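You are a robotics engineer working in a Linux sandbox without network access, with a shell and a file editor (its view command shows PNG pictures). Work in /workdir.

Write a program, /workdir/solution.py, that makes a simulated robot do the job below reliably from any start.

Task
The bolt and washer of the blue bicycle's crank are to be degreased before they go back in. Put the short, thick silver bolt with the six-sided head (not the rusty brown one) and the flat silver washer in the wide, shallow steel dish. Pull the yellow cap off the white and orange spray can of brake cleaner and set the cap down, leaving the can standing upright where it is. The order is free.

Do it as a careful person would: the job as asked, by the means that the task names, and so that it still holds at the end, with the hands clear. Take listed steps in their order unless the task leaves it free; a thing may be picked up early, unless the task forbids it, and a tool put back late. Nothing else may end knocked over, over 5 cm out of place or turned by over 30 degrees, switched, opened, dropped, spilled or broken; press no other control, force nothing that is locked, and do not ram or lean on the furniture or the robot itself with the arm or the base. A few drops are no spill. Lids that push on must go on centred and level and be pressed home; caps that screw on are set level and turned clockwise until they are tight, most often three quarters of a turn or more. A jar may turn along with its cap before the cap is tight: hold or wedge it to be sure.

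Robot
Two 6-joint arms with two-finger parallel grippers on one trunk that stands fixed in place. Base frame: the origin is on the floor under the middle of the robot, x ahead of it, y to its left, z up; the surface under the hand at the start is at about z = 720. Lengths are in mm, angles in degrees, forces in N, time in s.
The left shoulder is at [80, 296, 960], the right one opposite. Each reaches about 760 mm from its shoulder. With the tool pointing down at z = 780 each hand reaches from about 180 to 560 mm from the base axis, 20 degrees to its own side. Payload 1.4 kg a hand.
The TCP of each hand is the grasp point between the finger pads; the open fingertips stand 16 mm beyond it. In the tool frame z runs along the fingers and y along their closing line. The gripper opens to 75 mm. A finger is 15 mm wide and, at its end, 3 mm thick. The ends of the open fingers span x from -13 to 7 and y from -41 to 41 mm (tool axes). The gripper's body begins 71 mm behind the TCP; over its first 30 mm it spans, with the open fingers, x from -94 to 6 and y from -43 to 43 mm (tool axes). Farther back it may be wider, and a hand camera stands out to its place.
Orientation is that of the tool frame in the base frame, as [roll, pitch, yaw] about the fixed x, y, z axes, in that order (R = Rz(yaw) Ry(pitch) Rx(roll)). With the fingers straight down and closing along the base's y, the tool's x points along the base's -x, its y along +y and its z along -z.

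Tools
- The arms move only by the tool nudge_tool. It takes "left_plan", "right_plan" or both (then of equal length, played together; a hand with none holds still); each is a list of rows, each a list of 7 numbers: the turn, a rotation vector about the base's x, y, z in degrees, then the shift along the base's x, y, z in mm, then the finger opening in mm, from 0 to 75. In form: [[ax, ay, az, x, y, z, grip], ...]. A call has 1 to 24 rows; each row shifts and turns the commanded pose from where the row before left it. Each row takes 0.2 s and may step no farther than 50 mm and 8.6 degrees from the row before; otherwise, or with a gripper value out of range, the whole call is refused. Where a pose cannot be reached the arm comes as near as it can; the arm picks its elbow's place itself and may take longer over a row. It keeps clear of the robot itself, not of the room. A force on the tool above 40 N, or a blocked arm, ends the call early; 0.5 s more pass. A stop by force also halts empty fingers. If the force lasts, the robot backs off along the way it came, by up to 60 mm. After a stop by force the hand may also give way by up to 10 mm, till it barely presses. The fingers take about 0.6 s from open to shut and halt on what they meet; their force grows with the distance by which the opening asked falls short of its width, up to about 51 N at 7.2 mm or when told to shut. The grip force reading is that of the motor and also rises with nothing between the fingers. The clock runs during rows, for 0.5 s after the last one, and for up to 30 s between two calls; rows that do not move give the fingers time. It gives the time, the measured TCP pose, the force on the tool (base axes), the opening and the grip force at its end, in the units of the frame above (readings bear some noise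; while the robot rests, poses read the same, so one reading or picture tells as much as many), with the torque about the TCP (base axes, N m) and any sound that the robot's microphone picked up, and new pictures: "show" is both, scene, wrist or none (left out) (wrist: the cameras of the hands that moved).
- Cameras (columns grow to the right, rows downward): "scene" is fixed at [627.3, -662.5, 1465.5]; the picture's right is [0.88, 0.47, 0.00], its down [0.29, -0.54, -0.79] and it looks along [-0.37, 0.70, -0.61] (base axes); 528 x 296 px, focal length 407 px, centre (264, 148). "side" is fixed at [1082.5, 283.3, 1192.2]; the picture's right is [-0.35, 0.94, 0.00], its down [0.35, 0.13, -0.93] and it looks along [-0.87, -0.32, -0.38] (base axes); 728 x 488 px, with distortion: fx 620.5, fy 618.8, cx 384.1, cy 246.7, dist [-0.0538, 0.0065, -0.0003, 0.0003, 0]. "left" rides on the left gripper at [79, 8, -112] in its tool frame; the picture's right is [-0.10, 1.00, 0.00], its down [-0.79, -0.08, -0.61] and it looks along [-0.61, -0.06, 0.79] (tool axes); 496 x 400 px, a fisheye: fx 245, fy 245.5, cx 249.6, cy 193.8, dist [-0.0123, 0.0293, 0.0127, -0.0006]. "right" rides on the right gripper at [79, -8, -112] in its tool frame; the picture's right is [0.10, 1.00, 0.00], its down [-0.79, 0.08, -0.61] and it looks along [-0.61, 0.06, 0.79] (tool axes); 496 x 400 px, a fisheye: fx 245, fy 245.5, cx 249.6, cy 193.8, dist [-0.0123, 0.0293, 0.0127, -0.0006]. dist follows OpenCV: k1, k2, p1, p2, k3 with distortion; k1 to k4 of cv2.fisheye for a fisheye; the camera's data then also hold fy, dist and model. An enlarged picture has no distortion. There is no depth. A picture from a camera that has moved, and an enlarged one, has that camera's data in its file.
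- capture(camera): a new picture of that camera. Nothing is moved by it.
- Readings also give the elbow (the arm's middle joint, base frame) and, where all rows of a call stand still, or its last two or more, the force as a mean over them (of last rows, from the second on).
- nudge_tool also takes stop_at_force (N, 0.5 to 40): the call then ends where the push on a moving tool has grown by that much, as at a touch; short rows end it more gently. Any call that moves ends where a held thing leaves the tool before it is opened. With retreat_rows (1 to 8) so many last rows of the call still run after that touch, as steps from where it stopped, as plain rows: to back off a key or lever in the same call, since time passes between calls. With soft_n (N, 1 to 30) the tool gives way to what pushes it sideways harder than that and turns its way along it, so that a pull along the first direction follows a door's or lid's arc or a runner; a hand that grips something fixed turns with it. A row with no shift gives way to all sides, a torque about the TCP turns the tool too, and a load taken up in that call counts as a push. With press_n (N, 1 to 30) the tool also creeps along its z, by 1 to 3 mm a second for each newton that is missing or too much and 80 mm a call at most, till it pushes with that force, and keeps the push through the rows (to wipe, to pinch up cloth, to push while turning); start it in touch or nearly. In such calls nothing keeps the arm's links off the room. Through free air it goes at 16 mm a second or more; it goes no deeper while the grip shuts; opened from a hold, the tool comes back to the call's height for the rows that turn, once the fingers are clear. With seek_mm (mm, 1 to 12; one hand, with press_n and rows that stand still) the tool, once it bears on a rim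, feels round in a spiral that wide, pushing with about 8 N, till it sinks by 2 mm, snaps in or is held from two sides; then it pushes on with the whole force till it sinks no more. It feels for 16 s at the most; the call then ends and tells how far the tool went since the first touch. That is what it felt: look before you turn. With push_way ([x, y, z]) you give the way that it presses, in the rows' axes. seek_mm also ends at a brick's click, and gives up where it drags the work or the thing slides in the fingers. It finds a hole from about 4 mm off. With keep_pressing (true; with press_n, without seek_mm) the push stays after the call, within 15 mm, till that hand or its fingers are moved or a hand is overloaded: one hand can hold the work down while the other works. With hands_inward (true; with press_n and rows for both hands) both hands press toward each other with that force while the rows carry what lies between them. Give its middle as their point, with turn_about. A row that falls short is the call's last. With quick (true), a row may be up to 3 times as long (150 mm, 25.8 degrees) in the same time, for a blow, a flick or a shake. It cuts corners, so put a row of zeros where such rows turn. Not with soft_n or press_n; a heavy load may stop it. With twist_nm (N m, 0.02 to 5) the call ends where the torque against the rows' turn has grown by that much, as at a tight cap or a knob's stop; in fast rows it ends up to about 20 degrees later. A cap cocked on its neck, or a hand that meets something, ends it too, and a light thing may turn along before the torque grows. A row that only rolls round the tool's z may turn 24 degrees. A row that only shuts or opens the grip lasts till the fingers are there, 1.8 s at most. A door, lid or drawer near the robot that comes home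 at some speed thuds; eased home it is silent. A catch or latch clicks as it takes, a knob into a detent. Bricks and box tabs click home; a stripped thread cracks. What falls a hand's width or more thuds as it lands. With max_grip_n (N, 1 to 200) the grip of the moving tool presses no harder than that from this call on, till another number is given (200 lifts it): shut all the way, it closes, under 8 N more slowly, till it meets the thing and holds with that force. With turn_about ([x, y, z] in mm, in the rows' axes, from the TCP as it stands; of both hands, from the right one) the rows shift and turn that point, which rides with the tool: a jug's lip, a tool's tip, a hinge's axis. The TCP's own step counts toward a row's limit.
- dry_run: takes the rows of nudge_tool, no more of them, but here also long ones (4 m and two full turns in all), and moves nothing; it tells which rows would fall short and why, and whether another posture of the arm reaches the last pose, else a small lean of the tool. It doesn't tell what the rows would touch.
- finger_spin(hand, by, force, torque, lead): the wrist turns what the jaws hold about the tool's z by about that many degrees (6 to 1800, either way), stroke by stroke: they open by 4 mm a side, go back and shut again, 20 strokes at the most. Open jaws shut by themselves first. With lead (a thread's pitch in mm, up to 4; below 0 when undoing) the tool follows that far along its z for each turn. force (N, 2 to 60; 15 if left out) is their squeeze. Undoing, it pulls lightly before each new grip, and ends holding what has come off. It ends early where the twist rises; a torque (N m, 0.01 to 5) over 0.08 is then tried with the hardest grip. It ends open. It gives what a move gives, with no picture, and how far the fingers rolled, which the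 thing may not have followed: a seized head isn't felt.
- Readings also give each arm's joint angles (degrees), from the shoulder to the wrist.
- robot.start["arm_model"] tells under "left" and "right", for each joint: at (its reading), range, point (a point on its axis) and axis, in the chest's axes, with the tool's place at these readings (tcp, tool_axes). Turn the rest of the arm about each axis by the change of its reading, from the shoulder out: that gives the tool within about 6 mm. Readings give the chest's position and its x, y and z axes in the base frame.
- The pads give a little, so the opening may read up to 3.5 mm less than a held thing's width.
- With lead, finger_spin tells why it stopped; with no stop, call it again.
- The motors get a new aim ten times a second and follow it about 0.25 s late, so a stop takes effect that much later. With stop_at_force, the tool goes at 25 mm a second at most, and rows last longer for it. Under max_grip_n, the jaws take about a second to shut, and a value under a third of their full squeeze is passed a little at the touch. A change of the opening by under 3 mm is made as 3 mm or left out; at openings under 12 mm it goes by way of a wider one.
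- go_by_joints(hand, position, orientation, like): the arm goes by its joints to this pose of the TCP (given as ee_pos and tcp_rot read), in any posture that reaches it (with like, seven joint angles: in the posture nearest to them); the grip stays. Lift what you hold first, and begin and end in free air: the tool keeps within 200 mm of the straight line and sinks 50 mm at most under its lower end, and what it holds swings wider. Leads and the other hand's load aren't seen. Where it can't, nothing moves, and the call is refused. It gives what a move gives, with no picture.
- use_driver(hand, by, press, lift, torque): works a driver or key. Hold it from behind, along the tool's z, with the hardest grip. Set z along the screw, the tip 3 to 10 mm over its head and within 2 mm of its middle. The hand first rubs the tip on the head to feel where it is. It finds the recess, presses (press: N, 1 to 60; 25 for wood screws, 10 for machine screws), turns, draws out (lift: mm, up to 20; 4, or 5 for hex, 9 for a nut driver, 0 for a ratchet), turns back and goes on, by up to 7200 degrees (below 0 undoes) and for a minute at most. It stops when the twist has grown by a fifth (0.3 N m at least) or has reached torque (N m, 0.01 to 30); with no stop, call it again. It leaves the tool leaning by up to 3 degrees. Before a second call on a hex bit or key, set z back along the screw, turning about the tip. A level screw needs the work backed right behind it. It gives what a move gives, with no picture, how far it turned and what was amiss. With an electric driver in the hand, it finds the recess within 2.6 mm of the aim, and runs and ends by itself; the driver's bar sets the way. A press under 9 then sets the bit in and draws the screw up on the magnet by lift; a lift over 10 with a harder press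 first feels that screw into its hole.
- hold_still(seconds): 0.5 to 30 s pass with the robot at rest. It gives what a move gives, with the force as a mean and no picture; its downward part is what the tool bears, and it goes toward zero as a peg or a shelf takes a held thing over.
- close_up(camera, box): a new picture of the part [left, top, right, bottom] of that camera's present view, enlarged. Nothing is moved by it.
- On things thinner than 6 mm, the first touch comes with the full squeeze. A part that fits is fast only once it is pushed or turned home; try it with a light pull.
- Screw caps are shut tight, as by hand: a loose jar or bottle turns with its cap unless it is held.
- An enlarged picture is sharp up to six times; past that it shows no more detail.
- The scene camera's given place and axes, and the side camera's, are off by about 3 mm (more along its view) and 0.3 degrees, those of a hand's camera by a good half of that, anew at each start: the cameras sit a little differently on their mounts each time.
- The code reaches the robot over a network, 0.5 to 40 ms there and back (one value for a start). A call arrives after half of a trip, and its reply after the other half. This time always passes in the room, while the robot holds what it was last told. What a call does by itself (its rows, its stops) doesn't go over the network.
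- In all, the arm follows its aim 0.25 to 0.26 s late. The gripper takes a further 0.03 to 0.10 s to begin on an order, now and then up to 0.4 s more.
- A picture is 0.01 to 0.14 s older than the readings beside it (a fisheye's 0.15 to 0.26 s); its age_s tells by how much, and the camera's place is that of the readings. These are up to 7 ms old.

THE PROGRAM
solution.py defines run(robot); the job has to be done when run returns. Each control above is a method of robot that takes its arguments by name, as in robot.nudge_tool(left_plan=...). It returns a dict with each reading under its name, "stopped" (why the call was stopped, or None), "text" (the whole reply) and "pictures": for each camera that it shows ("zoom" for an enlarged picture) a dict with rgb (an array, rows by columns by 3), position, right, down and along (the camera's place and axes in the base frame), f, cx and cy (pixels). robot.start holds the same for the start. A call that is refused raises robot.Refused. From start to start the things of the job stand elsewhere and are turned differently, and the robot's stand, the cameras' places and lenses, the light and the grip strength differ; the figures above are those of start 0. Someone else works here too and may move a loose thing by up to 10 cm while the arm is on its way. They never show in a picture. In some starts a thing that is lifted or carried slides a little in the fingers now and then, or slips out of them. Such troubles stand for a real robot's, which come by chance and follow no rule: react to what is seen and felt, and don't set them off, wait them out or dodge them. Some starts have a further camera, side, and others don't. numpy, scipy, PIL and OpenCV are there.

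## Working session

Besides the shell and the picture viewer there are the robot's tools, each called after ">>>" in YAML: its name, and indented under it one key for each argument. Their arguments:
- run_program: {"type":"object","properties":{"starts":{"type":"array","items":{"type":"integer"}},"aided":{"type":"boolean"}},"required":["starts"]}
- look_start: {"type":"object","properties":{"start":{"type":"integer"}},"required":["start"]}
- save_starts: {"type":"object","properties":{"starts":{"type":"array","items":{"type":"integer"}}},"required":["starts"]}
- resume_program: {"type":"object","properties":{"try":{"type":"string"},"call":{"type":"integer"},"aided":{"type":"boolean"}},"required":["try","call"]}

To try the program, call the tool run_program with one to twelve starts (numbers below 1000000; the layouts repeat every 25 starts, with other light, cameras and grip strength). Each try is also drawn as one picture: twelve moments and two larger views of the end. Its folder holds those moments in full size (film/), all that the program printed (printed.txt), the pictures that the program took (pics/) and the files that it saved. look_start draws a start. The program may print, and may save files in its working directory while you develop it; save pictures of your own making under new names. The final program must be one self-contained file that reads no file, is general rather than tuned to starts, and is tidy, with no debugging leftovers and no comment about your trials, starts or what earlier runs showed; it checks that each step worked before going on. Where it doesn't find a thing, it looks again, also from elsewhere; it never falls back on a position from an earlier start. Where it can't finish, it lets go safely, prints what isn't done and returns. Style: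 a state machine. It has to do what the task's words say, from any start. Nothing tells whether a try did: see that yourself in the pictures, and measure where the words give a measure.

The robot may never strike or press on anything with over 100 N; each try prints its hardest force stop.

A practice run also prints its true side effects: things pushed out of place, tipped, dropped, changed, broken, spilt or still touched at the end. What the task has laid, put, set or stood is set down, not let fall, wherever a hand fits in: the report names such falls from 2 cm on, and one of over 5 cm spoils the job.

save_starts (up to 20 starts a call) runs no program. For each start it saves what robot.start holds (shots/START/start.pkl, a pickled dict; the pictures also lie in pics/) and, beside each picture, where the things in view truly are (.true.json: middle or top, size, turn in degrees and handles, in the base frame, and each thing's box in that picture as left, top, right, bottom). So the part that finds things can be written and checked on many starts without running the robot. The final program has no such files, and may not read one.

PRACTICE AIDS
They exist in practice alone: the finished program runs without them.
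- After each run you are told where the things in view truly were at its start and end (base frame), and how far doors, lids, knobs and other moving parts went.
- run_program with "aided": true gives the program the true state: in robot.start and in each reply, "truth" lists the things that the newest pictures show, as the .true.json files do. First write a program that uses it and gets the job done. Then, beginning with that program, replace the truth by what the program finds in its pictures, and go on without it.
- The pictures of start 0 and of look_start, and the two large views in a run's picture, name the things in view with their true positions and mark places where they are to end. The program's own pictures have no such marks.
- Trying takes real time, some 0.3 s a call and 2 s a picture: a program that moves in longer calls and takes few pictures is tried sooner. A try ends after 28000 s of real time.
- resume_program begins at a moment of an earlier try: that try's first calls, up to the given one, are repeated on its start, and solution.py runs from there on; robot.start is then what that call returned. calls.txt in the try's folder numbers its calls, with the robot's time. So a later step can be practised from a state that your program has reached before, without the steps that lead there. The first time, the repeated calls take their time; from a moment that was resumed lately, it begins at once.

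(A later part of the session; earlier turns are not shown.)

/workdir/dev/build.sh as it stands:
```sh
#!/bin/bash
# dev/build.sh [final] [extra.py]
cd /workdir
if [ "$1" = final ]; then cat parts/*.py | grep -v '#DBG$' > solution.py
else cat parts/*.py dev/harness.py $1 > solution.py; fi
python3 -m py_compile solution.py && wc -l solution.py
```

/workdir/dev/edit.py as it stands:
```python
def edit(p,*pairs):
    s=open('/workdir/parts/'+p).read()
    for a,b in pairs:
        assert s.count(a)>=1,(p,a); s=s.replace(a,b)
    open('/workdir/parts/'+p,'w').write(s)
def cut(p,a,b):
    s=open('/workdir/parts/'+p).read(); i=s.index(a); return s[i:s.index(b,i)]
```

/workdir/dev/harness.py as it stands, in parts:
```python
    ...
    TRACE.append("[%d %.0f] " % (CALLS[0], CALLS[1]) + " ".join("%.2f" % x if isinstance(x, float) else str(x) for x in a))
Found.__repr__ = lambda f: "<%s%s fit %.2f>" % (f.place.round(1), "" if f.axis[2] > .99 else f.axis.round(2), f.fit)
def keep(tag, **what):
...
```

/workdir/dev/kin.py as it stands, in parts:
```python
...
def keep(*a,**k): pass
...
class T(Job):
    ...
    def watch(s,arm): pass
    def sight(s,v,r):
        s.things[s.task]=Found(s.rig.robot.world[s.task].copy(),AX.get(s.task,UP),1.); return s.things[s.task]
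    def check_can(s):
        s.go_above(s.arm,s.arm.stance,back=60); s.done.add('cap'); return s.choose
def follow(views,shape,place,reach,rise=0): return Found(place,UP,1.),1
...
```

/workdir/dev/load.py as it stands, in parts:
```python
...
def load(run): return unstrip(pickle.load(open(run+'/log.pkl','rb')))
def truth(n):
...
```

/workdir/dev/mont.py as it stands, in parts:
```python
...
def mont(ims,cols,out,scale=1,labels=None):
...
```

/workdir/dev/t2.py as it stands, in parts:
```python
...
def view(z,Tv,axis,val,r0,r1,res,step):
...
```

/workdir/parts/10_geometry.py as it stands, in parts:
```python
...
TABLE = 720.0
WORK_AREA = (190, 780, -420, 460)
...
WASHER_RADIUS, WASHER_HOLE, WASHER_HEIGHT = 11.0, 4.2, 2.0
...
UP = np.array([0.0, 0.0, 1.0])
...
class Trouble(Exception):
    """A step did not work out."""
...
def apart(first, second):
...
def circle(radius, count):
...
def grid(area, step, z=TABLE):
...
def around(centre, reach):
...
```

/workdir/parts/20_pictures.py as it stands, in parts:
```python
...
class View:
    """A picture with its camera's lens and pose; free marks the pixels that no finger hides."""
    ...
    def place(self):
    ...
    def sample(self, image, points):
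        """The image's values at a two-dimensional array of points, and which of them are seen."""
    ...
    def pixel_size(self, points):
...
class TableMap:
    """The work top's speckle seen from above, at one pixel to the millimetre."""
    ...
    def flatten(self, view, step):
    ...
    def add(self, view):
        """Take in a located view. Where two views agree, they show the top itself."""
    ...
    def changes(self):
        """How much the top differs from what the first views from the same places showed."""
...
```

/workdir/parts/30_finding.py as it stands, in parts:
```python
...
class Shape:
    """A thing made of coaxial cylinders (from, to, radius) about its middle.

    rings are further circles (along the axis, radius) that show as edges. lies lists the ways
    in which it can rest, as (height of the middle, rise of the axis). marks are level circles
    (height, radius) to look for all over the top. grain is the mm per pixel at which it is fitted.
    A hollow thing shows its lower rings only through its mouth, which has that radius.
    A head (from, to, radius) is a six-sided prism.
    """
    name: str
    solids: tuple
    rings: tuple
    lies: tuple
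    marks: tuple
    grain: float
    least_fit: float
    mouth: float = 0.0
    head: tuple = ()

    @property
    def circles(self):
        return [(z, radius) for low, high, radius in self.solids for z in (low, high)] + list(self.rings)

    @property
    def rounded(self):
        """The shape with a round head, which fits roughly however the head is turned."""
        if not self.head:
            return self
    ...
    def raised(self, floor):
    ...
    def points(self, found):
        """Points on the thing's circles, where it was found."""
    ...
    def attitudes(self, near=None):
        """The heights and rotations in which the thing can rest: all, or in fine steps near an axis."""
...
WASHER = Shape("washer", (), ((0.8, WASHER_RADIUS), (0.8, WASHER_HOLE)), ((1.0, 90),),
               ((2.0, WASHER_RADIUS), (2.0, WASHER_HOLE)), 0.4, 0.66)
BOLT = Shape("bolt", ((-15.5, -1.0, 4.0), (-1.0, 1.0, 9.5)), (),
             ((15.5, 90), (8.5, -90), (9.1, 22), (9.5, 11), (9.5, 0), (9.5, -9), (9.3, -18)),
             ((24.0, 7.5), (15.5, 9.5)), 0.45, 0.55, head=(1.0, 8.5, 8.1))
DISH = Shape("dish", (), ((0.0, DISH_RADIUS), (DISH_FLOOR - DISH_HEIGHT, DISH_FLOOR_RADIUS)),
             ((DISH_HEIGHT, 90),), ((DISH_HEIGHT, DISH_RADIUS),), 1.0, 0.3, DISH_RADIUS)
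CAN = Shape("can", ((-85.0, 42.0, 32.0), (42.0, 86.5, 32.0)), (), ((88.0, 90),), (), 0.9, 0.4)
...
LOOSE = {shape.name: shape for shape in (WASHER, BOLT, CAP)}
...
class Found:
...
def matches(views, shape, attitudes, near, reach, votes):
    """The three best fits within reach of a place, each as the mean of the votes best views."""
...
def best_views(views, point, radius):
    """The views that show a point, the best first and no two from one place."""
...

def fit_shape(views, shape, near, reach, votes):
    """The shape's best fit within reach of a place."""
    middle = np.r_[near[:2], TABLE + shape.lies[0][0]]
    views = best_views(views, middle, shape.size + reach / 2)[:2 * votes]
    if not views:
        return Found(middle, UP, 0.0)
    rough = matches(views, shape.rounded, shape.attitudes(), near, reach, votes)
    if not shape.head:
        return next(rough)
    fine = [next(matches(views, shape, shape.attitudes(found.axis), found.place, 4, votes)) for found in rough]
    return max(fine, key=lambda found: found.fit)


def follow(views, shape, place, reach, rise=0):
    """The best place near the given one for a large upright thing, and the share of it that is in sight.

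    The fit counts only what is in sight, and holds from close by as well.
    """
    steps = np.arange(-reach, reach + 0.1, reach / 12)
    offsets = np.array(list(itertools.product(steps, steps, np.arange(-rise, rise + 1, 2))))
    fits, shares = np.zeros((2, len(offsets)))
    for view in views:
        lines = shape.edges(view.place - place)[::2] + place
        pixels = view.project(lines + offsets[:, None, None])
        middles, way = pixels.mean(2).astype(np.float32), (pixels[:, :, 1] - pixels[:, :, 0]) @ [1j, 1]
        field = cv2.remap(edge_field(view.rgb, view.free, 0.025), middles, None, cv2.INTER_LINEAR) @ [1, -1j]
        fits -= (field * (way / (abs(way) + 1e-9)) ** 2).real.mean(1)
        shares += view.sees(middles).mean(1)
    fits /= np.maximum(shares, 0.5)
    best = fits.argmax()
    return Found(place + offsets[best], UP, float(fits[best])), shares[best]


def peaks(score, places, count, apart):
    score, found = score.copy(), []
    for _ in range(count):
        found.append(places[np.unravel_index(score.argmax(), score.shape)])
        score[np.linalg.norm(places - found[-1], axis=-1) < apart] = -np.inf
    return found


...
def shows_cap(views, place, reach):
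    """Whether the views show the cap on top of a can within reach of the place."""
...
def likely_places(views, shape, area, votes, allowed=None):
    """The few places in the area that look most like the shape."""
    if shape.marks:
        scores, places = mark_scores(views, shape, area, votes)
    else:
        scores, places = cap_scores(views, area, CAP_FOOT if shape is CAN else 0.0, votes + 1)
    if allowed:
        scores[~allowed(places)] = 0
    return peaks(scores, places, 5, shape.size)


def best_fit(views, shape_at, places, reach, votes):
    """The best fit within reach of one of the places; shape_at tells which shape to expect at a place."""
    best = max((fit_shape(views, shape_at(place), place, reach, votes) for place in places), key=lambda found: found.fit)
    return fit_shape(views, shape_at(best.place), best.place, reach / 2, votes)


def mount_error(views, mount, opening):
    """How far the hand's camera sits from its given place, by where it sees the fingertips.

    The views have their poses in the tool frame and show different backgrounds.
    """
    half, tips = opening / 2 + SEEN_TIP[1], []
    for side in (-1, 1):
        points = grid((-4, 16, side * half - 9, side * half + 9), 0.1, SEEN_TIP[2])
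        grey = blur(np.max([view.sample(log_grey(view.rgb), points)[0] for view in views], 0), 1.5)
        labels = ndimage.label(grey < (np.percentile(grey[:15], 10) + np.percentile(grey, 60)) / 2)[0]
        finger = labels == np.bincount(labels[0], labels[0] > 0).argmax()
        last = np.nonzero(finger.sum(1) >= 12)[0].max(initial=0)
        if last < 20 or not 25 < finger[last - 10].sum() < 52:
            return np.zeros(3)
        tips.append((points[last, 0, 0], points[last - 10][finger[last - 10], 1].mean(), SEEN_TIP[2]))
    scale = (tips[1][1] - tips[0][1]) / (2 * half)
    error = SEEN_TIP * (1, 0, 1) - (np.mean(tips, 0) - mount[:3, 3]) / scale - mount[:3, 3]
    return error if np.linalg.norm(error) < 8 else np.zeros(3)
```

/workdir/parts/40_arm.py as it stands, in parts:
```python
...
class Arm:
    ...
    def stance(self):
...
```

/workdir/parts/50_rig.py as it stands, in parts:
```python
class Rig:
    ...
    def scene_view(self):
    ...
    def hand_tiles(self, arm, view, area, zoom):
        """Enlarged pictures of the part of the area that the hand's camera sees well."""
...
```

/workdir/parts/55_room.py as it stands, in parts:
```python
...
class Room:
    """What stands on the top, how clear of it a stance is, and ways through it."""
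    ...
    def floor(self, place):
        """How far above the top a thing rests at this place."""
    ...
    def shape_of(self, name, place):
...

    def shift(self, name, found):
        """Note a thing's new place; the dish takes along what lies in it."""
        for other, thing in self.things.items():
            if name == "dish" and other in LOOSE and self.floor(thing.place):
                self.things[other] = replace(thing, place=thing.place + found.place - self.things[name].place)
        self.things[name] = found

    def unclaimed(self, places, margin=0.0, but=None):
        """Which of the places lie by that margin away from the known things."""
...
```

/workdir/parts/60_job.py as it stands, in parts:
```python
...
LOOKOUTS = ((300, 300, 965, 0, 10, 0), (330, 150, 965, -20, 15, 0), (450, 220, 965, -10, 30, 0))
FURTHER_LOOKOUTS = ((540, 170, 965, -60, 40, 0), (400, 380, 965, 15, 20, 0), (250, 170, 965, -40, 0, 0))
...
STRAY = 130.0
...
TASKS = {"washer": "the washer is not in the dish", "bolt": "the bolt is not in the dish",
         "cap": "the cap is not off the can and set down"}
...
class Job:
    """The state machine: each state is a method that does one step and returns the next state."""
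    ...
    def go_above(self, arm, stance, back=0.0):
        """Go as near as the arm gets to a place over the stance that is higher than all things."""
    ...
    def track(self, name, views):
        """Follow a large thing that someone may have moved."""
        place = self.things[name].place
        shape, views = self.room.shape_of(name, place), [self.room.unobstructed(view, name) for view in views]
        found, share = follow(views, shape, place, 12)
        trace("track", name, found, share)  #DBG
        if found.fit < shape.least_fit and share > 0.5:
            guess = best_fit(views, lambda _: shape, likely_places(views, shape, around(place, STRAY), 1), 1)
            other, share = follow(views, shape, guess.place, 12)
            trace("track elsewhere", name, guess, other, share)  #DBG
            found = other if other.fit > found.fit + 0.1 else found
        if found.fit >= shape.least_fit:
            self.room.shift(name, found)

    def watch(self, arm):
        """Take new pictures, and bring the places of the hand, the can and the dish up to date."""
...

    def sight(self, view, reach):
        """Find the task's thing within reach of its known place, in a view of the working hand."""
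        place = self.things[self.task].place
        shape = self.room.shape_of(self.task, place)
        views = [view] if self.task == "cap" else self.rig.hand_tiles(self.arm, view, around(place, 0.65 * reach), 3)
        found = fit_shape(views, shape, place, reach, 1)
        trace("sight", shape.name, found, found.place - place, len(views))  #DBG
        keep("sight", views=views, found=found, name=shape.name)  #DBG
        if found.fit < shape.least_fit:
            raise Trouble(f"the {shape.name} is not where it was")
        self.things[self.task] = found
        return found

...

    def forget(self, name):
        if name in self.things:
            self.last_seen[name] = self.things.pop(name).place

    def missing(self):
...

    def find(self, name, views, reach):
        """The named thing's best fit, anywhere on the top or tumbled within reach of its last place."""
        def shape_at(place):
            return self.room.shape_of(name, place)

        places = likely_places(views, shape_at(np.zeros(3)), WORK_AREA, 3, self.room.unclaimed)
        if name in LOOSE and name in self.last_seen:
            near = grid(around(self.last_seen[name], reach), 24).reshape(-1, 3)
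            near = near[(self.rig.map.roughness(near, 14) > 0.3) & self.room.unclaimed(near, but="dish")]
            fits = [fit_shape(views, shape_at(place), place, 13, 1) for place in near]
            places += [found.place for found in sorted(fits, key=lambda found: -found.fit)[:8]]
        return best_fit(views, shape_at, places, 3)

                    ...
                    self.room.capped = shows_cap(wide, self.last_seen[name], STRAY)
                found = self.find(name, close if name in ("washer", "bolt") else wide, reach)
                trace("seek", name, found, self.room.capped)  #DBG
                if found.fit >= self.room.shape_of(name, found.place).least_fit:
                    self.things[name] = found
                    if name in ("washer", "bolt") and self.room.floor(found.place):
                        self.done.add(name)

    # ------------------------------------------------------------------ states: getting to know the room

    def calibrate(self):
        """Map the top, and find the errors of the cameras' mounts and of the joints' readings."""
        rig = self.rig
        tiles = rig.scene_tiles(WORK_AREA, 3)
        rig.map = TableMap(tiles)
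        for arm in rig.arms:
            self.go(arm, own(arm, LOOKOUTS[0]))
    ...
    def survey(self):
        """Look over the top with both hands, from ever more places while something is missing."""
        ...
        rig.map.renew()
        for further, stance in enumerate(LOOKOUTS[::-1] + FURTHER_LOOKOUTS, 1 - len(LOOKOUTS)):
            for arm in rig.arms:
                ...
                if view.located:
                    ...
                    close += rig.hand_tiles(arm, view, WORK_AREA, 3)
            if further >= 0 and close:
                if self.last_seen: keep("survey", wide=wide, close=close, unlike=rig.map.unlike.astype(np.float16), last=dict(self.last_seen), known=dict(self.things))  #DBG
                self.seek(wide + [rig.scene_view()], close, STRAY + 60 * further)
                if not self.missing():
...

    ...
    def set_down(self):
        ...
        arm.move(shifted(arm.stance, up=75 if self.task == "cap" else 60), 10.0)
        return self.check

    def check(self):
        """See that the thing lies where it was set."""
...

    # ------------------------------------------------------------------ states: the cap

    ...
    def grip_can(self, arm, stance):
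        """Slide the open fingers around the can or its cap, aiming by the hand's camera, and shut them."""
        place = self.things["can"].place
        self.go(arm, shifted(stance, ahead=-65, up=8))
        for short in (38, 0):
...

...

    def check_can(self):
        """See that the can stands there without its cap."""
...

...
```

```bash
cd /workdir && ls -t dev | head -40; grep -l "006_start" dev/*.py; cat dev/show.py; python3 - <<'E'
exec(open('dev/load.py').read())
D=load('runs/006_start1'); print(D.keys()); print(len(D['hand']), D['hand'][0].keys(), [len(h['tiles']) for h in D['hand']]); print(D['hand'][0]['view'].__dict__.keys())
for k,v in truth(1).items(): print(k,v)
E
```

```text
t25.py
t24.py
t23.py
t22.py
t21.py
t20.py
t19.py
t18.py
kin.py
t17.py
edit.py
t16.py
t15.py
t14.py
show.py
e6.py
t13.py
t12.py
e5.py
t11.py
harness.py
t10.py
t9.py
e4.py
build.sh
load.py
t8.py
t7.py
t6.py
t5.py
t4.py
e3.py
t3.py
t2.py
e2.py
t1.py
reg.py
e1.py
base.py
mont.py
dev/t10.py
dev/t16.py
dev/t25.py
dev/t5.py
dev/t6.py
dev/t7.py
dev/t8.py
dev/t9.py
# usage: show.py run tag [tag..]  -> v/show.png : logged views with the found outline
exec(open('dev/load.py').read())
SH={'washer':WASHER,'bolt':BOLT,'can':CAN,'dish':DISH}
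def draw(im,v,shape,f,col):
    R=Rotation.align_vectors([f['axis']],[UP])[0].as_matrix()
    L=shape.edges((v.place-f['place'])@R)@R.T+f['place']
    for p in v.project(L.mean(1))[::2]:
        if abs(p).max()<3000: cv2.circle(im,p.round().astype(int).tolist(),0,col,-1)
if __name__=='__main__':
    ims=[]
    for run in sys.argv[1].split(','):
      D=load(run)
      for l in D['looks']:
        if l['tag'] in sys.argv[2:]:
            for v in l['views']:
                im=v.rgb[...,::-1].copy()
                if l.get('found'): draw(im,v,globals().get(l.get('name','can').upper()),l['found'],(0,255,0))
                for k,f in l.get('things',{}).items(): draw(im,v,globals()[k.upper()],f,(0,255,0))
                cv2.putText(im,'%s %d'%(l['tag'],l['call']),(4,14),0,.5,(0,255,255)); ims.append(im)
    mont(ims,min(len(ims),3 if len(ims)<10 else 4),'v/show.png')
dict_keys(['start', 'hand', 'scene'])
6 dict_keys(['arm', 'view', 'ok', 'tiles', 'pose', 'mount', 'tips', 'width']) [5, 5, 6, 6, 3, 3]
dict_keys(['rgb', 'size', 'focal', 'centre', 'fisheye', 'pose', 'free'])
crank bolt [ 336. -286.  732.]
parts dish [479. 221. 741.]
22 mm washer [296. 190. 721.]
brake cleaner can [489. -81. 801.]
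lid [489. -81. 873.]
pliers handle [ 618. -270.  726.]
black pliers [ 625. -225.  725.]
13 mm spanner [ 591. -340.  723.]
red pliers [ 623. -292.  726.]
```

```bash
cd /workdir && cat dev/t25.py; cat dev/t16.py; ls shots/1/pics; python3 - <<'E'
import json,glob
names={}
for n in range(25):
    for f in glob.glob(f'/workdir/shots/{n}/pics/*.true.json'):
        for t in json.load(open(f))['things']: names.setdefault(t['name'],set()).add(n)
for k,v in names.items(): print(k,len(v))
E
```

```text
exec(open('dev/load.py').read())
for n in map(int,sys.argv[1:]):
    D=load('runs/006_start%d'%n); print(n,D.keys(),[ (k,len(v)) for k,v in D.items() if isinstance(v,list)], [list(x.keys()) if isinstance(x,dict) else type(x) for x in D['looks'][:2]] if 'looks' in D else '')
exec(open('dev/load.py').read())
ims=[]
for n in (5,9,12,21,1,8,16,19):
    D=load(f'runs/006_start{n}'); M=TableMap(D['scene'])
    for h in D['hand']: M.add(h['view'])
    P=M.points[20:650,150:1050]
    for dis in (M.unlike[20:650,150:1050],M.roughness(P,48)):
        b=cv2.applyColorMap(np.clip(dis*500,0,255).astype(np.uint8),cv2.COLORMAP_JET)
        ims+=[cv2.resize(b,None,fx=.4,fy=.4,interpolation=cv2.INTER_AREA)]
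    print(n,np.percentile(dis,[2,5,10,20,30]))
mont(ims,4,'v/a.png')
000_left.json
000_left.png
000_left.true.json
000_right.json
000_right.png
000_right.true.json
000_scene.json
000_scene.png
000_scene.true.json
000_side.json
000_side.png
000_side.true.json
crank bolt 25
parts dish 25
22 mm washer 25
brake cleaner can 25
lid 24
open tin 16
pedal 14
pedal platform 14
pliers handle 6
black pliers 5
13 mm spanner 10
red pliers 6
screwdriver 9
```

```bash
cd /workdir && cat > dev/t26.py <<'E'
exec(open('dev/load.py').read())
N={'can':'brake cleaner can','dish':'parts dish','washer':'22 mm washer','bolt':'crank bolt'}
for n in map(int,sys.argv[1:]):
    D=load('runs/006_start%d'%n); T=truth(n)
    wide=[h['view'] for h in D['hand'] if h['ok']]; close=[t for h in D['hand'] if h['ok'] for t in h['tiles']]
    wide.append(View(D['start']['pictures']['scene']))
    line='%2d '%n
    for name,shape in (('can',CAN),('dish',DISH),('washer',WASHER),('bolt',BOLT)):
        views=close if name in('washer','bolt') else wide; t0=time.time()
        P=likely_places(views,shape,WORK_AREA,3)
        line+=' | '+name
        for votes in (2,3):
            F=[fit_shape(views,shape,p,16*shape.grain,votes) for p in P]
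            tr=[f.fit for f in F if apart(f.place,T[N[name]])<12]; fa=[f for f in F if apart(f.place,T[N[name]])>=12]
            b=max(fa,key=lambda f:f.fit)
            line+=' %.2f/%.2f'%(max(tr+[0]),b.fit)
        line+=' %s r%s %.0fs'%(b.place[:2].round(),[i for i,p in enumerate(P) if apart(p,T[N[name]])<12],time.time()-t0)
    print(line,flush=True)
E
(python3 dev/t26.py 1 2 3 5 7 8 > /tmp/a.txt 2>&1 &  python3 dev/t26.py 9 10 12 16 19 21 > /tmp/b.txt 2>&1; wait); cat /tmp/a.txt /tmp/b.txt
```

```text
 1  | can 0.77/0.23 0.78/0.17 [ 542. -173.] r[0] 1s | dish 0.67/0.29 0.62/0.23 [ 725. -268.] r[0] 1s | washer 0.90/0.56 0.83/0.40 [744. 102.] r[0] 4s | bolt 0.72/0.53 0.61/0.37 [291. 191.] r[0] 26s
 2  | can 0.80/0.17 0.77/0.13 [ 457. -200.] r[0] 1s | dish 0.65/0.34 0.63/0.27 [ 751. -310.] r[0] 1s | washer 0.96/0.58 0.95/0.57 [743.  94.] r[0] 4s | bolt 0.68/0.42 0.65/0.37 [410.  37.] r[0] 31s
 3  | can 0.00/0.79 0.00/0.74 [485.  48.] r[] 1s | dish 0.00/0.62 0.00/0.58 [435. 207.] r[] 1s | washer 0.00/0.91 0.00/0.88 [291. -12.] r[] 4s | bolt 0.72/0.38 0.63/0.30 [ 716. -172.] r[] 26s
 5  | can 0.55/0.12 0.43/0.09 [ 708. -394.] r[0] 1s | dish 0.63/0.26 0.58/0.22 [ 680. -331.] r[0] 1s | washer 0.92/0.46 0.85/0.38 [701.  86.] r[0] 4s | bolt 0.60/0.43 0.54/0.32 [691.  79.] r[0] 24s
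 7  | can 0.56/0.12 0.45/0.10 [ 705. -361.] r[0] 1s | dish 0.61/0.22 0.59/0.20 [ 653. -162.] r[0] 1s | washer 0.85/0.34 0.86/0.25 [ 558. -212.] r[0] 4s | bolt 0.60/0.41 0.56/0.30 [387.  26.] r[2] 23s
 8  | can 0.81/0.18 0.80/0.17 [497.  53.] r[] 1s | dish 0.65/0.22 0.59/0.19 [648. 234.] r[] 1s | washer 0.90/0.38 0.89/0.36 [578. -56.] r[0] 4s | bolt 0.66/0.44 0.53/0.40 [398. 134.] r[1] 27s
 9  | can 0.78/0.18 0.79/0.14 [475. -89.] r[0] 1s | dish 0.66/0.29 0.62/0.23 [ 731. -220.] r[0] 1s | washer 0.92/0.61 0.89/0.58 [748. 154.] r[0] 4s | bolt 0.67/0.56 0.64/0.39 [665. -71.] r[0] 27s
10  | can 0.83/0.16 0.80/0.12 [ 513. -176.] r[0] 1s | dish 0.65/0.20 0.63/0.18 [482. 203.] r[0] 1s | washer 0.97/0.28 0.96/0.27 [679. -35.] r[0] 4s | bolt 0.53/0.40 0.40/0.38 [429.  66.] r[3] 25s
12  | can 0.00/0.61 0.00/0.56 [621.  17.] r[0] 1s | dish 0.00/0.64 0.00/0.59 [448. 246.] r[] 1s | washer 0.00/0.91 0.00/0.89 [407.  10.] r[] 4s | bolt 0.64/0.43 0.00/0.62 [ 546. -298.] r[3] 29s
16  | can 0.79/0.26 0.77/0.18 [556.  -1.] r[0] 1s | dish 0.67/0.34 0.64/0.31 [ 753. -320.] r[0] 1s | washer 0.92/0.57 0.85/0.56 [676. 112.] r[0] 4s | bolt 0.59/0.43 0.57/0.36 [733.  33.] r[0] 24s
19  | can 0.81/0.16 0.77/0.15 [519.   7.] r[] 1s | dish 0.71/0.15 0.64/0.13 [490. -19.] r[0] 1s | washer 0.89/0.32 0.64/0.28 [738. -97.] r[0] 4s | bolt 0.67/0.31 0.59/0.25 [435. -62.] r[] 23s
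21  | can 0.84/0.18 0.78/0.15 [ 543. -141.] r[0] 1s | dish 0.70/0.27 0.69/0.25 [ 715. -321.] r[0] 1s | washer 0.91/0.58 0.88/0.56 [746.  52.] r[0] 4s | bolt 0.69/0.50 0.67/0.37 [ 665. -172.] r[0] 27s
```

```bash
cd /workdir && cat > dev/t27.py <<'E'
exec(open('dev/load.py').read())
ims=[]
for n in map(int,sys.argv[1:]):
    D=load('runs/006_start%d'%n)
    close=[t for h in D['hand'] if h['ok'] for t in h['tiles']]
    P=grid((200,780,-420,440),0.7); best=np.full(P.shape[:2],99.); im=np.zeros(P.shape,np.uint8)
    for v in close:
        c,seen=v.sample(v.rgb,P); s=np.where(seen,v.pixel_size(P)*np.linalg.norm(P-v.place,axis=-1)/(v.place[2]-TABLE),99); m=s<best; im[m]=c[m]; best[m]=s[m]
    ims.append(im[::-1,::-1,::-1].copy())
mont(ims,1,'v/a.png')
E
python3 dev/t27.py 9 1
```

```text
(no output)
```

View /workdir/v/a.png

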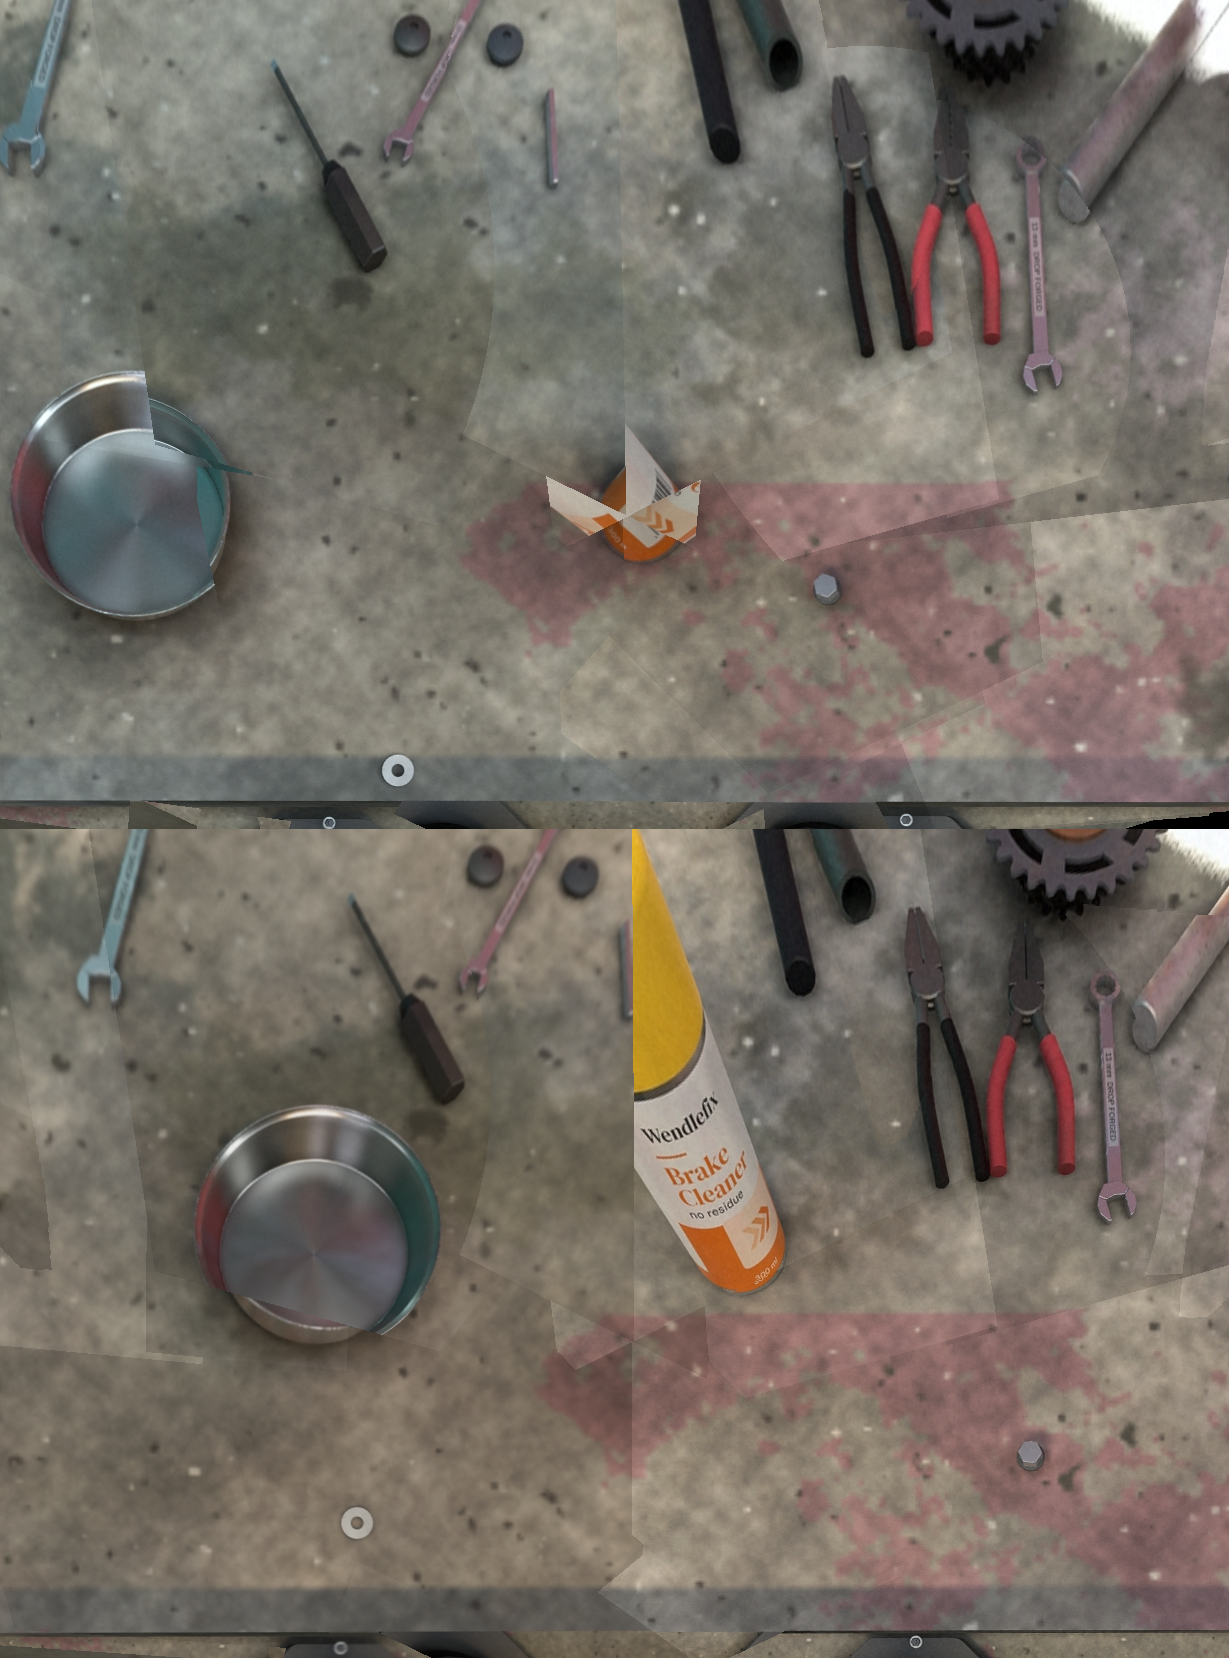

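```bash
cd /workdir && cat > dev/t28.py <<'E'
exec(open('dev/load.py').read())
def tint(view,found,r=6):
    pts=found.place+np.vstack([circle(r,12),circle(r/2,6)])+(0,0,3)
    c,seen=view.sample(view.rgb,pts[None]); 
    own=np.median(c[seen],0)+1; gen=np.median(view.rgb[view.free>0],0)+1
    q=own/gen
    return '%.2f %.2f'%(q.mean(),q[0]/q[2])
for run in sorted(glob.glob('runs/01[45]*')):
    for l in load(run)['looks']:
        if l['tag']=='sight' and l['name']=='bolt':
            f=Found(**l['found']); V=best_views(l['views'],f.place,10)
            if V: print(run,l['call'],f.place.round(),f.axis.round(1),'%.2f'%f.fit,tint(V[0],f))
for n in (1,2,5,7,8,9,10,16,21):
    D=load('runs/006_start%d'%n); T=truth(n); close=[t for h in D['hand'] if h['ok'] for t in h['tiles']]
    for p in likely_places(close,BOLT,WORK_AREA,3):
        f=fit_shape(close,BOLT,p,7,2)
        if f.fit>.4: print(n,'TRUE ' if apart(f.place,T['crank bolt'])<14 else 'false',f.place.round(),'%.2f'%f.fit,[tint(v,f) for v in best_views(close,f.place,10)[:4]])
E
python3 dev/t28.py
```

```text
runs/015_start0 163 [430. -80. 735.] [0. 0. 1.] 0.61 1.39 0.82
runs/015_start0 167 [430. -80. 735.] [0. 0. 1.] 0.68 1.20 0.97
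runs/015_start0 175 [430. -80. 735.] [0. 0. 1.] 0.66 0.95 1.08
runs/015_start0 216 [492. 266. 748.] [0. 0. 1.] 0.52 1.02 0.92
runs/015_start12 157 [ 541. -294.  735.] [0. 0. 1.] 0.61 0.98 0.93
runs/015_start12 161 [ 539. -295.  735.] [0. 0. 1.] 0.66 0.90 0.98
runs/015_start12 168 [ 540. -294.  735.] [0. 0. 1.] 0.64 0.94 1.01
runs/015_start12 210 [453. 268. 742.] [-0.7 -0.7  0.4] 0.41 0.96 1.04
runs/015_start12 355 [ 718. -126.  729.] [-0.7 -0.7  0.4] 0.47 0.19 0.83
runs/015_start12 359 [ 717. -128.  729.] [-0.8 -0.5  0.4] 0.67 0.16 0.81
runs/015_start12 367 [ 717. -128.  729.] [-0.8 -0.5  0.4] 0.67 0.16 0.81
runs/015_start3 154 [ 488. -175.  735.] [0. 0. 1.] 0.61 1.05 0.81
runs/015_start3 158 [ 489. -175.  735.] [0. 0. 1.] 0.60 0.95 0.87
runs/015_start3 166 [ 490. -174.  735.] [0. 0. 1.] 0.63 0.98 0.89
runs/015_start3 204 [451. 242. 742.] [-0.7 -0.7  0.4] 0.50 0.86 1.06
runs/015_start7 153 [ 560. -212.  735.] [0. 0. 1.] 0.66 1.04 0.83
runs/015_start7 157 [ 561. -212.  735.] [0. 0. 1.] 0.67 0.90 0.86
runs/015_start7 165 [ 561. -212.  735.] [0. 0. 1.] 0.65 0.92 0.88
runs/015_start7 203 [486. 206. 742.] [-0.7 -0.7  0.4] 0.81 1.11 1.07
1 TRUE  [ 334. -283.  736.] 0.72 ['1.11 0.76', '1.25 0.78', '0.78 0.96', '0.90 1.01']
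1 false [291. 191. 728.] 0.53 ['1.62 0.86', '1.58 0.93', '1.23 1.06']
1 false [734. 101. 729.] 0.41 ['0.68 0.87', '0.70 0.98', '1.33 2.79', '1.23 2.92']
1 false [728.  37. 729.] 0.48 ['0.68 0.78', '1.22 3.56', '0.70 0.84', '0.67 0.70']
2 TRUE  [ 359. -166.  736.] 0.67 ['1.13 0.83', '1.37 0.85', '1.66 0.78', '0.84 0.96']
5 TRUE  [ 461. -178.  736.] 0.59 ['1.14 0.77', '1.20 0.81', '0.73 0.92', '1.18 1.00']
5 false [691.  79. 729.] 0.43 ['0.31 1.11', '0.48 1.10', '0.29 1.13', '0.33 1.10']
7 TRUE  [ 558. -213.  736.] 0.61 ['0.93 0.94', '1.01 0.90', '0.71 0.92']
7 false [690. 127. 729.] 0.40 ['0.36 1.17', '0.36 1.12', '0.30 1.05', '0.32 1.07']
8 false [398. 134. 728.] 0.44 ['1.29 0.90', '1.81 0.94', '1.09 0.97', '1.47 0.86']
8 TRUE  [579. -56. 736.] 0.66 ['0.77 0.84', '1.03 0.64', '0.66 0.93', '0.75 0.88']
9 TRUE  [ 360. -142.  736.] 0.67 ['1.11 0.71', '1.19 0.75', '0.90 0.94', '1.72 0.73']
9 false [665. -71. 729.] 0.56 ['0.15 0.87', '0.15 0.78', '0.17 0.80', '0.16 0.77']
10 false [427.  66. 729.] 0.40 ['0.92 0.99', '0.89 1.06', '1.25 0.80', '1.30 0.86']
10 TRUE  [ 556. -110.  736.] 0.52 ['1.26 0.80', '0.86 0.70', '0.59 0.91']
16 TRUE  [ 366. -112.  736.] 0.59 ['1.09 0.76', '1.15 0.77', '0.92 0.89', '1.57 0.75']
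16 false [241. 156. 728.] 0.43 ['1.62 0.83', '1.68 0.89', '1.72 0.83', '0.92 0.86']
16 false [732.  31. 729.] 0.43 ['0.68 0.73', '0.63 0.74', '0.68 0.83', '0.63 0.73']
21 TRUE  [ 382. -115.  736.] 0.69 ['1.11 0.85', '1.02 0.85', '0.86 0.92', '1.33 0.75']
21 false [736.  53. 729.] 0.41 ['0.65 0.85', '1.13 2.87', '0.65 0.93', '0.66 0.69']
21 false [ 665. -172.  729.] 0.49 ['0.18 0.76', '0.18 0.72', '0.17 0.73']
```

```bash
cd /workdir && python3 - <<'E'
exec(open('dev/edit.py').read())
edit('30_finding.py',
 ('''    A head (from, to, radius) is a six-sided prism.
''','''    A head (from, to, radius) is a six-sided prism. A silver thing is neither dark nor rusty.
'''),
 ('''    head: tuple = ()
''','''    head: tuple = ()
    silver: bool = False
'''),
 ('''(2.0, WASHER_HOLE)), 0.4, 0.66)''','''(2.0, WASHER_HOLE)), 0.4, 0.66, silver=True)'''),
 ('''0.45, 0.55, head=(1.0, 8.5, 8.1))''','''0.45, 0.45, head=(1.0, 8.5, 8.1), silver=True)'''),
 (cut('30_finding.py','def fit_shape','def follow'),'''def looks_silver(views, place):
    """Whether the colour at a place is light and not brown, compared with the rest of the pictures."""
    tints = [np.median(view.sample(view.rgb, place + circle(6, 12)[None])[0][0], 0)
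             / (np.median(view.rgb[view.free > 0], 0) + 1) for view in views]
    red, green, blue = np.median(tints, 0)
    return green > 0.5 and red < 1.3 * blue


def fit_shape(views, shape, near, reach, votes):
    """The shape's best fit within reach of a place."""
    middle = np.r_[near[:2], TABLE + shape.lies[0][0]]
    views = best_views(views, middle, shape.size + reach / 2)[:2 * votes]
    if not views:
        return Found(middle, UP, 0.0)
    fits = list(matches(views, shape.rounded, shape.attitudes(), near, reach, votes))
    if shape.head:
        fits = [next(matches(views, shape, shape.attitudes(found.axis), found.place, 4, votes)) for found in fits]
    fits = [found for found in fits if not shape.silver or looks_silver(views, found.place)]
    return max(fits, key=lambda found: found.fit, default=Found(middle, UP, 0.0))


'''),
 (cut('30_finding.py','def best_fit','def mount_error'),''),
 ('return peaks(scores, places, 5, shape.size)','return peaks(scores, places, 8, shape.size)'),
 ('def peaks(score, places, count, apart):','def peaks(score, places, count, spacing):'),
 ('score[np.linalg.norm(places - found[-1], axis=-1) < apart] = -np.inf','score[apart(places, found[-1]) < spacing] = -np.inf'),
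)
edit('55_room.py',
 ('''    def shift(self, name, found):''','''    def best_fit(self, name, views, places, reach, votes):
        """The named thing's best fit within reach (in its grains) of one of the places."""
        def fit(place, reach):
            shape = self.shape_of(name, place)
            found = fit_shape(views, shape, place, reach * shape.grain, votes)
            rivals = [thing for other, thing in self.things.items() if other != name and {other, name} <= set(LOOSE)]
            return replace(found, fit=0.0) if any(apart(thing.place, found.place) < 7 for thing in rivals) else found

        best = max((fit(place, reach) for place in places), key=lambda found: found.fit)
        return fit(best.place, 10) if best.fit else best

    def shift(self, name, found):'''))
edit('60_job.py',
 ('guess = best_fit(views, lambda _: shape, likely_places(views, shape, around(place, STRAY), 1), 1)',
  'guess = self.room.best_fit(name, views, likely_places(views, shape, around(place, STRAY), 1), 16, 1)'),
 (cut('60_job.py','    def sight(self','    def forget'),'''    def sight(self, view, spread=0):
        """Find the task's thing at its known place or within spread of it, in a view of the working hand."""
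        place = self.things[self.task].place
        views = [view] if self.task == "cap" else self.rig.hand_tiles(self.arm, view, around(place, spread + 9), 3)
        places = grid(around(place, spread), 22).reshape(-1, 3) + (11, 11, 0) if spread else [place]
        found = self.room.best_fit(self.task, views, places, 30, 1)
        trace("sight", self.task, found, found.place - place, len(views))  #DBG
        keep("sight", views=views, found=found, name=self.task)  #DBG
        if found.fit < LOOSE[self.task].least_fit:
            raise Trouble(f"the {self.task} is not where it was")
        self.things[self.task] = found
        return found

    def aim(self, view):
        """Aim the stance at the task's thing; tell whether that still lies as it was planned."""
        before, found = self.things[self.task], self.sight(view)
        self.stance[:3] += found.place - before.place
        return np.linalg.norm(found.place - before.place) < 12 and abs(found.axis @ before.axis) > 0.9

'''),
 (cut('60_job.py','    def find(self','    # ------------------------------------------------------------------ states: getting'),'''    def find(self, name, views, effort):
        """The named thing's sure fit, or None. One that got away lies where the top has changed."""
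        shape = self.room.shape_of(name, np.zeros(3))
        searches = [(likely_places(views, shape, WORK_AREA, 3, self.room.unclaimed), 16)]
        if name in LOOSE and name in self.last_seen:
            last, places = self.last_seen[name], self.rig.map.points
            scores = self.rig.map.changes() * self.room.unclaimed(places, but="dish") - 0.001 * apart(places, last)
            searches.insert(0, ([last, *peaks(scores, places, 10 * effort, shape.size)], 40))
        for places, reach in searches:
            found = self.room.best_fit(name, views, places, reach, 2)
            trace("seek", name, found, reach, self.room.capped)  #DBG
            if found.fit >= shape.least_fit + 0.05:
                return found
        return None

    def seek(self, wide, close, effort):
        """Search the pictures for the things whose places are not known."""
        for name in ("can", "dish", *TASKS):
            if name in self.missing():
                if name == "can" and name in self.last_seen:
                    self.room.capped = shows_cap(wide, self.last_seen[name], STRAY)
                found = self.find(name, close if name in ("washer", "bolt") else wide, effort)
                if found:
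                    self.things[name] = found
                    if name in ("washer", "bolt") and self.room.floor(found.place):
                        self.done.add(name)

'''),
 ('''        for further, stance in enumerate(LOOKOUTS[::-1] + FURTHER_LOOKOUTS, 1 - len(LOOKOUTS)):''',
  '''        for effort, stance in enumerate(LOOKOUTS[::-1] + FURTHER_LOOKOUTS, 2 - len(LOOKOUTS)):'''),
 ('if further >= 0 and close:','if effort > 0 and close:'),
 ('close, STRAY + 60 * further)','close, effort)'),
 ('''        return self.check

''','''        return self.check_cap if self.task == "cap" else self.check_part

'''),
 (cut('60_job.py','    def check(self)','    # ------------------------------------------------------------------ states: the cap'),'''    def check_part(self):
        """See that the part lies about where it was set; a bolt may tip over and roll."""
        if self.room.floor(self.sight(self.watch(self.arm), 55).place):
            self.done.add(self.task)
        return self.choose

'''),
 (cut('60_job.py','    def check_can(self)','        place = self.things["can"].place\n        found, share'),'''    def check_cap(self):
        """See that the cap is on the top, and that the can stands there without it."""
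        self.go_above(self.arm, (*self.arm.stance[:4], 15, 0), back=60)
        views = [self.watch(self.arm), self.rig.scene_view()]
        self.sight(views[0])
'''),
)
s=open('dev/kin.py').read().replace('def check_can','def check_cap').replace('s.go_above(s.arm,s.arm.stance,back=60)','s.go_above(s.arm,(*s.arm.stance[:4],15,0),back=60)').replace('def sight(s,v,r):','def sight(s,v,r=0):')
open('dev/kin.py','w').write(s)
E
cat > dev/t29.py <<'E'
exec(open('dev/load.py').read())
def trace(*a): print('   ',*a)
Found.__repr__ = lambda f: "<%s%s fit %.2f>" % (f.place.round(1), "" if f.axis[2] > .99 else f.axis.round(2), f.fit)
D=load('runs/015_start12')['looks']
first=[l['views'][0] for l in D if l['tag']=='watch'][:6]
M=TableMap.__new__(TableMap); M.points=grid(M.AREA,1); M.unlike=np.ones(M.points.shape[:2],np.float32)
M.first_layers=[(*M.flatten(v,1),v.place) for v in first]
J=Job.__new__(Job); J.rig=type('R',(),{'map':M}); J.room=Room(J.rig)
for l in [l for l in D if l['tag']=='survey']:
    M.layers=[(*M.flatten(v,1),v.place) for v in l['wide']]
    J.room.things={k:Found(**f) for k,f in l['known'].items()}
    for last in (l['last'],{'bolt':np.array([540,-294,735.])}):
        J.last_seen=last; t0=time.time(); print(l['call'],last,J.find('bolt',l['close'],1),round(time.time()-t0))
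for l in D:
    if l['tag']=='sight' and l['call']<215:
        J.room.things={'dish':J.room.things['dish']}; place=l['found']['place']
        for spread in (0,55):
            t0=time.time()
            places = grid(around(place, spread), 22).reshape(-1, 3) + (11, 11, 0) if spread else [place]
            print(l['call'],l['name'],Found(**l['found']),J.room.best_fit(l['name'],l['views'],places,30,1),round(time.time()-t0))
E
python3 dev/t29.py
```

```text
Still running in the background as job /tmp/bash_jobs.1000/877ed8c21af0 (pid 4034).
```

```bash
cd /workdir && (python3 dev/kin.py 0 4 > /tmp/a.txt 2>&1 &  python3 dev/kin.py 7 11 > /tmp/b.txt 2>&1; wait); cat /tmp/a.txt /tmp/b.txt
```

```text
0  done 3 tries [1, 1, 1] gap (np.float64(-7.3), 'pull_cap right') lee (np.float64(9.5), 'approach left') high 119 rows 545 6s 
1  done 3 tries [1, 1, 1] gap (np.float64(-7.4), 'pull_cap left') lee (np.float64(4.6), 'survey left') high 114 rows 535 4s 
2  done 3 tries [1, 1, 1] gap (np.float64(-5.9), 'release_can left') lee (np.float64(9.7), 'approach left') high 119 rows 550 6s 
3  done 3 tries [1, 1, 1] gap (np.float64(-7.3), 'release_can right') lee (np.float64(9.6), 'approach left') high 114 rows 546 5s 
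7  done 3 tries [1, 1, 1] gap (np.float64(-14.9), 'pull_cap right') lee (np.float64(4.5), 'hold_can right') high 118 rows 558 4s 
8  done 3 tries [1, 1, 1] gap (np.float64(-5.9), 'pull_cap left') lee (np.float64(8.5), 'approach left') high 113 rows 505 6s 
9  done 3 tries [1, 1, 1] gap (np.float64(-5.3), 'pull_cap right') lee (np.float64(9.0), 'survey left') high 115 rows 532 6s 
10  done 3 tries [1, 2, 1] gap (np.float64(-8.4), 'pull_cap left') lee (np.float64(9.0), 'approach right') high 111 rows 705 6s 
```

```bash
cat /tmp/bash_jobs.1000/877ed8c21af0/stdout /tmp/bash_jobs.1000/877ed8c21af0/stderr; ps aux | grep t29 | head -3; free -m
```

```text
agent     4081  0.0  0.0   4320  2632 ?        S    20:42   0:00 grep t29
               total        used        free      shared  buff/cache   available
Mem:            3984        1020        2869          13         322        2964
Swap:              0           0           0
```

```bash
cd /workdir && kill -- -$(cat /tmp/bash_jobs.1000/877ed8c21af0/pid); cat > dev/t30.py <<'E'
exec(open('dev/load.py').read())
import cProfile,pstats
D=load('runs/015_start12')['looks']
l=[l for l in D if l['tag']=='survey'][0]; print(len(l['close']), len([l for l in D if l['tag']=='survey']))
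cProfile.run("print(fit_shape(l['close'],BOLT.raised(13),np.array([453,235.]),18,2))",'/tmp/p'); pstats.Stats('/tmp/p').sort_stats('cumtime').print_stats(22)
E
timeout 200 python3 dev/t30.py | cut -c1-150
```

```text
36 7
Found(place=array([452.15, 233.25, 742.3 ]), axis=array([-0.82, -0.48, -0.31]), fit=0.5325052738189697)
Fri Dec 25 20:43:03 2026    /tmp/p

         1139273 function calls (1139251 primitive calls) in 3.559 seconds

   Ordered by: cumulative time
   List reduced from 254 to 22 due to restriction <22>

   ncalls  tottime  percall  cumtime  percall filename:lineno(function)
        1    0.000    0.000    3.559    3.559 {built-in method builtins.exec}
        1    0.000    0.000    3.559    3.559 <string>:1(<module>)
        1    0.000    0.000    3.559    3.559 /workdir/parts/30_finding.py:196(fit_shape)
       10    0.004    0.000    3.491    0.349 /workdir/parts/30_finding.py:168(matches)
       16    0.045    0.003    3.385    0.212 /workdir/parts/30_finding.py:140(outline_fits)
     1008    1.828    0.002    1.828    0.002 {matchTemplate}
        5    0.000    0.000    1.773    0.355 {built-in method builtins.next}
     1008    0.300    0.000    1.169    0.001 /workdir/parts/30_finding.py:57(edges)
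    14368    0.041    0.000    0.329    0.000 /workdir/parts/30_finding.py:114(dashes)
    26280    0.321    0.000    0.321    0.000 {method 'reduce' of 'numpy.ufunc' objects}
      542    0.001    0.000    0.227    0.000 {method 'max' of 'numpy.ndarray' objects}
     1008    0.071    0.000    0.208    0.000 /workdir/parts/30_finding.py:129(stencil)
     6682    0.036    0.000    0.131    0.000 /workdir/parts/10_geometry.py:96(circle)
     2119    0.002    0.000    0.065    0.000 {method 'mean' of 'numpy.ndarray' objects}
        3    0.031    0.010    0.063    0.021 /workdir/parts/30_finding.py:188(looks_silver)
      256    0.041    0.000    0.050    0.000 /workdir/parts/30_finding.py:48(attitudes)
```

```bash
cd /workdir && sed -i "s/for l in \[l for l in D if l\['tag'\]=='survey'\]:/for l in [l for l in D if l['tag']=='survey'][:0 if sys.argv[1]=='b' else 3:2]:/; s/if l\['tag'\]=='sight' and l\['call'\]<215:/if l['tag']=='sight' and l['call']<215 and sys.argv[1]=='b':/; s/J.room.things={'dish':J.room.things\['dish'\]}/J.room.things={'dish':Found(np.array([448,246,762.]),UP,1)}/" dev/t29.py && (timeout 500 python3 -u dev/t29.py a > /tmp/a.txt 2>&1 & timeout 500 python3 -u dev/t29.py b > /tmp/b.txt 2>&1; wait); cat /tmp/a.txt /tmp/b.txt
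```

```text
    seek bolt <[452.  233.3 742.3][-0.82 -0.48 -0.31] fit 0.54> 40 True
281 {'bolt': array([459.  , 260.07, 748.59])} <[452.  233.3 742.3][-0.82 -0.48 -0.31] fit 0.54> 40
    seek bolt <[452.  233.3 742.3][-0.82 -0.48 -0.31] fit 0.54> 40 True
281 {'bolt': array([ 540., -294.,  735.])} <[452.  233.3 742.3][-0.82 -0.48 -0.31] fit 0.54> 43
    seek bolt <[452.  233.6 742.3][-0.82 -0.48 -0.31] fit 0.55> 40 True
443 {'bolt': array([ 717.05, -128.3 ,  729.3 ])} <[452.  233.6 742.3][-0.82 -0.48 -0.31] fit 0.55> 38
    seek bolt <[452.  233.6 742.3][-0.82 -0.48 -0.31] fit 0.55> 40 True
443 {'bolt': array([ 540., -294.,  735.])} <[452.  233.6 742.3][-0.82 -0.48 -0.31] fit 0.55> 37
94 washer <[397.6  15.2 721. ] fit 0.96> <[397.6  15.2 721. ] fit 0.96> 0
94 washer <[397.6  15.2 721. ] fit 0.96> <[397.6  15.2 721. ] fit 0.96> 0
98 washer <[397.6  15.2 721. ] fit 0.93> <[397.6  15.2 721. ] fit 0.93> 0
98 washer <[397.6  15.2 721. ] fit 0.93> <[397.6  15.2 721. ] fit 0.93> 0
105 washer <[397.6  15.2 721. ] fit 0.92> <[397.6  15.2 721. ] fit 0.92> 0
105 washer <[397.6  15.2 721. ] fit 0.92> <[397.6  15.2 721. ] fit 0.92> 0
145 washer <[426.1 251.2 734. ] fit 0.94> <[426.1 251.2 734. ] fit 0.95> 0
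145 washer <[426.1 251.2 734. ] fit 0.94> <[426.1 251.2 734. ] fit 0.95> 0
157 bolt <[ 541.4 -293.6  735. ] fit 0.61> <[ 541.1 -293.5  735.5] fit 0.67> 1
157 bolt <[ 541.4 -293.6  735. ] fit 0.61> <[ 541.1 -293.5  735.5] fit 0.67> 12
161 bolt <[ 538.7 -294.5  735. ] fit 0.66> <[ 538.3 -294.4  735.5] fit 0.72> 1
161 bolt <[ 538.7 -294.5  735. ] fit 0.66> <[ 538.3 -294.4  735.5] fit 0.72> 11
168 bolt <[ 539.5 -294.1  735. ] fit 0.64> <[ 538.7 -294.5  735.5] fit 0.67> 1
168 bolt <[ 539.5 -294.1  735. ] fit 0.64> <[ 538.7 -294.5  735.5] fit 0.67> 12
210 bolt <[452.7 268.5 742.3][-0.66 -0.66  0.36] fit 0.41> <[454.2 269.  742.1][-0.69 -0.62  0.37] fit 0.40> 2
210 bolt <[452.7 268.5 742.3][-0.66 -0.66  0.36] fit 0.41> <[451.9 234.5 742.3][-0.82 -0.48 -0.31] fit 0.70> 17
```

```bash
cd /workdir && dev/build.sh
```

```text
1722 solution.py
```

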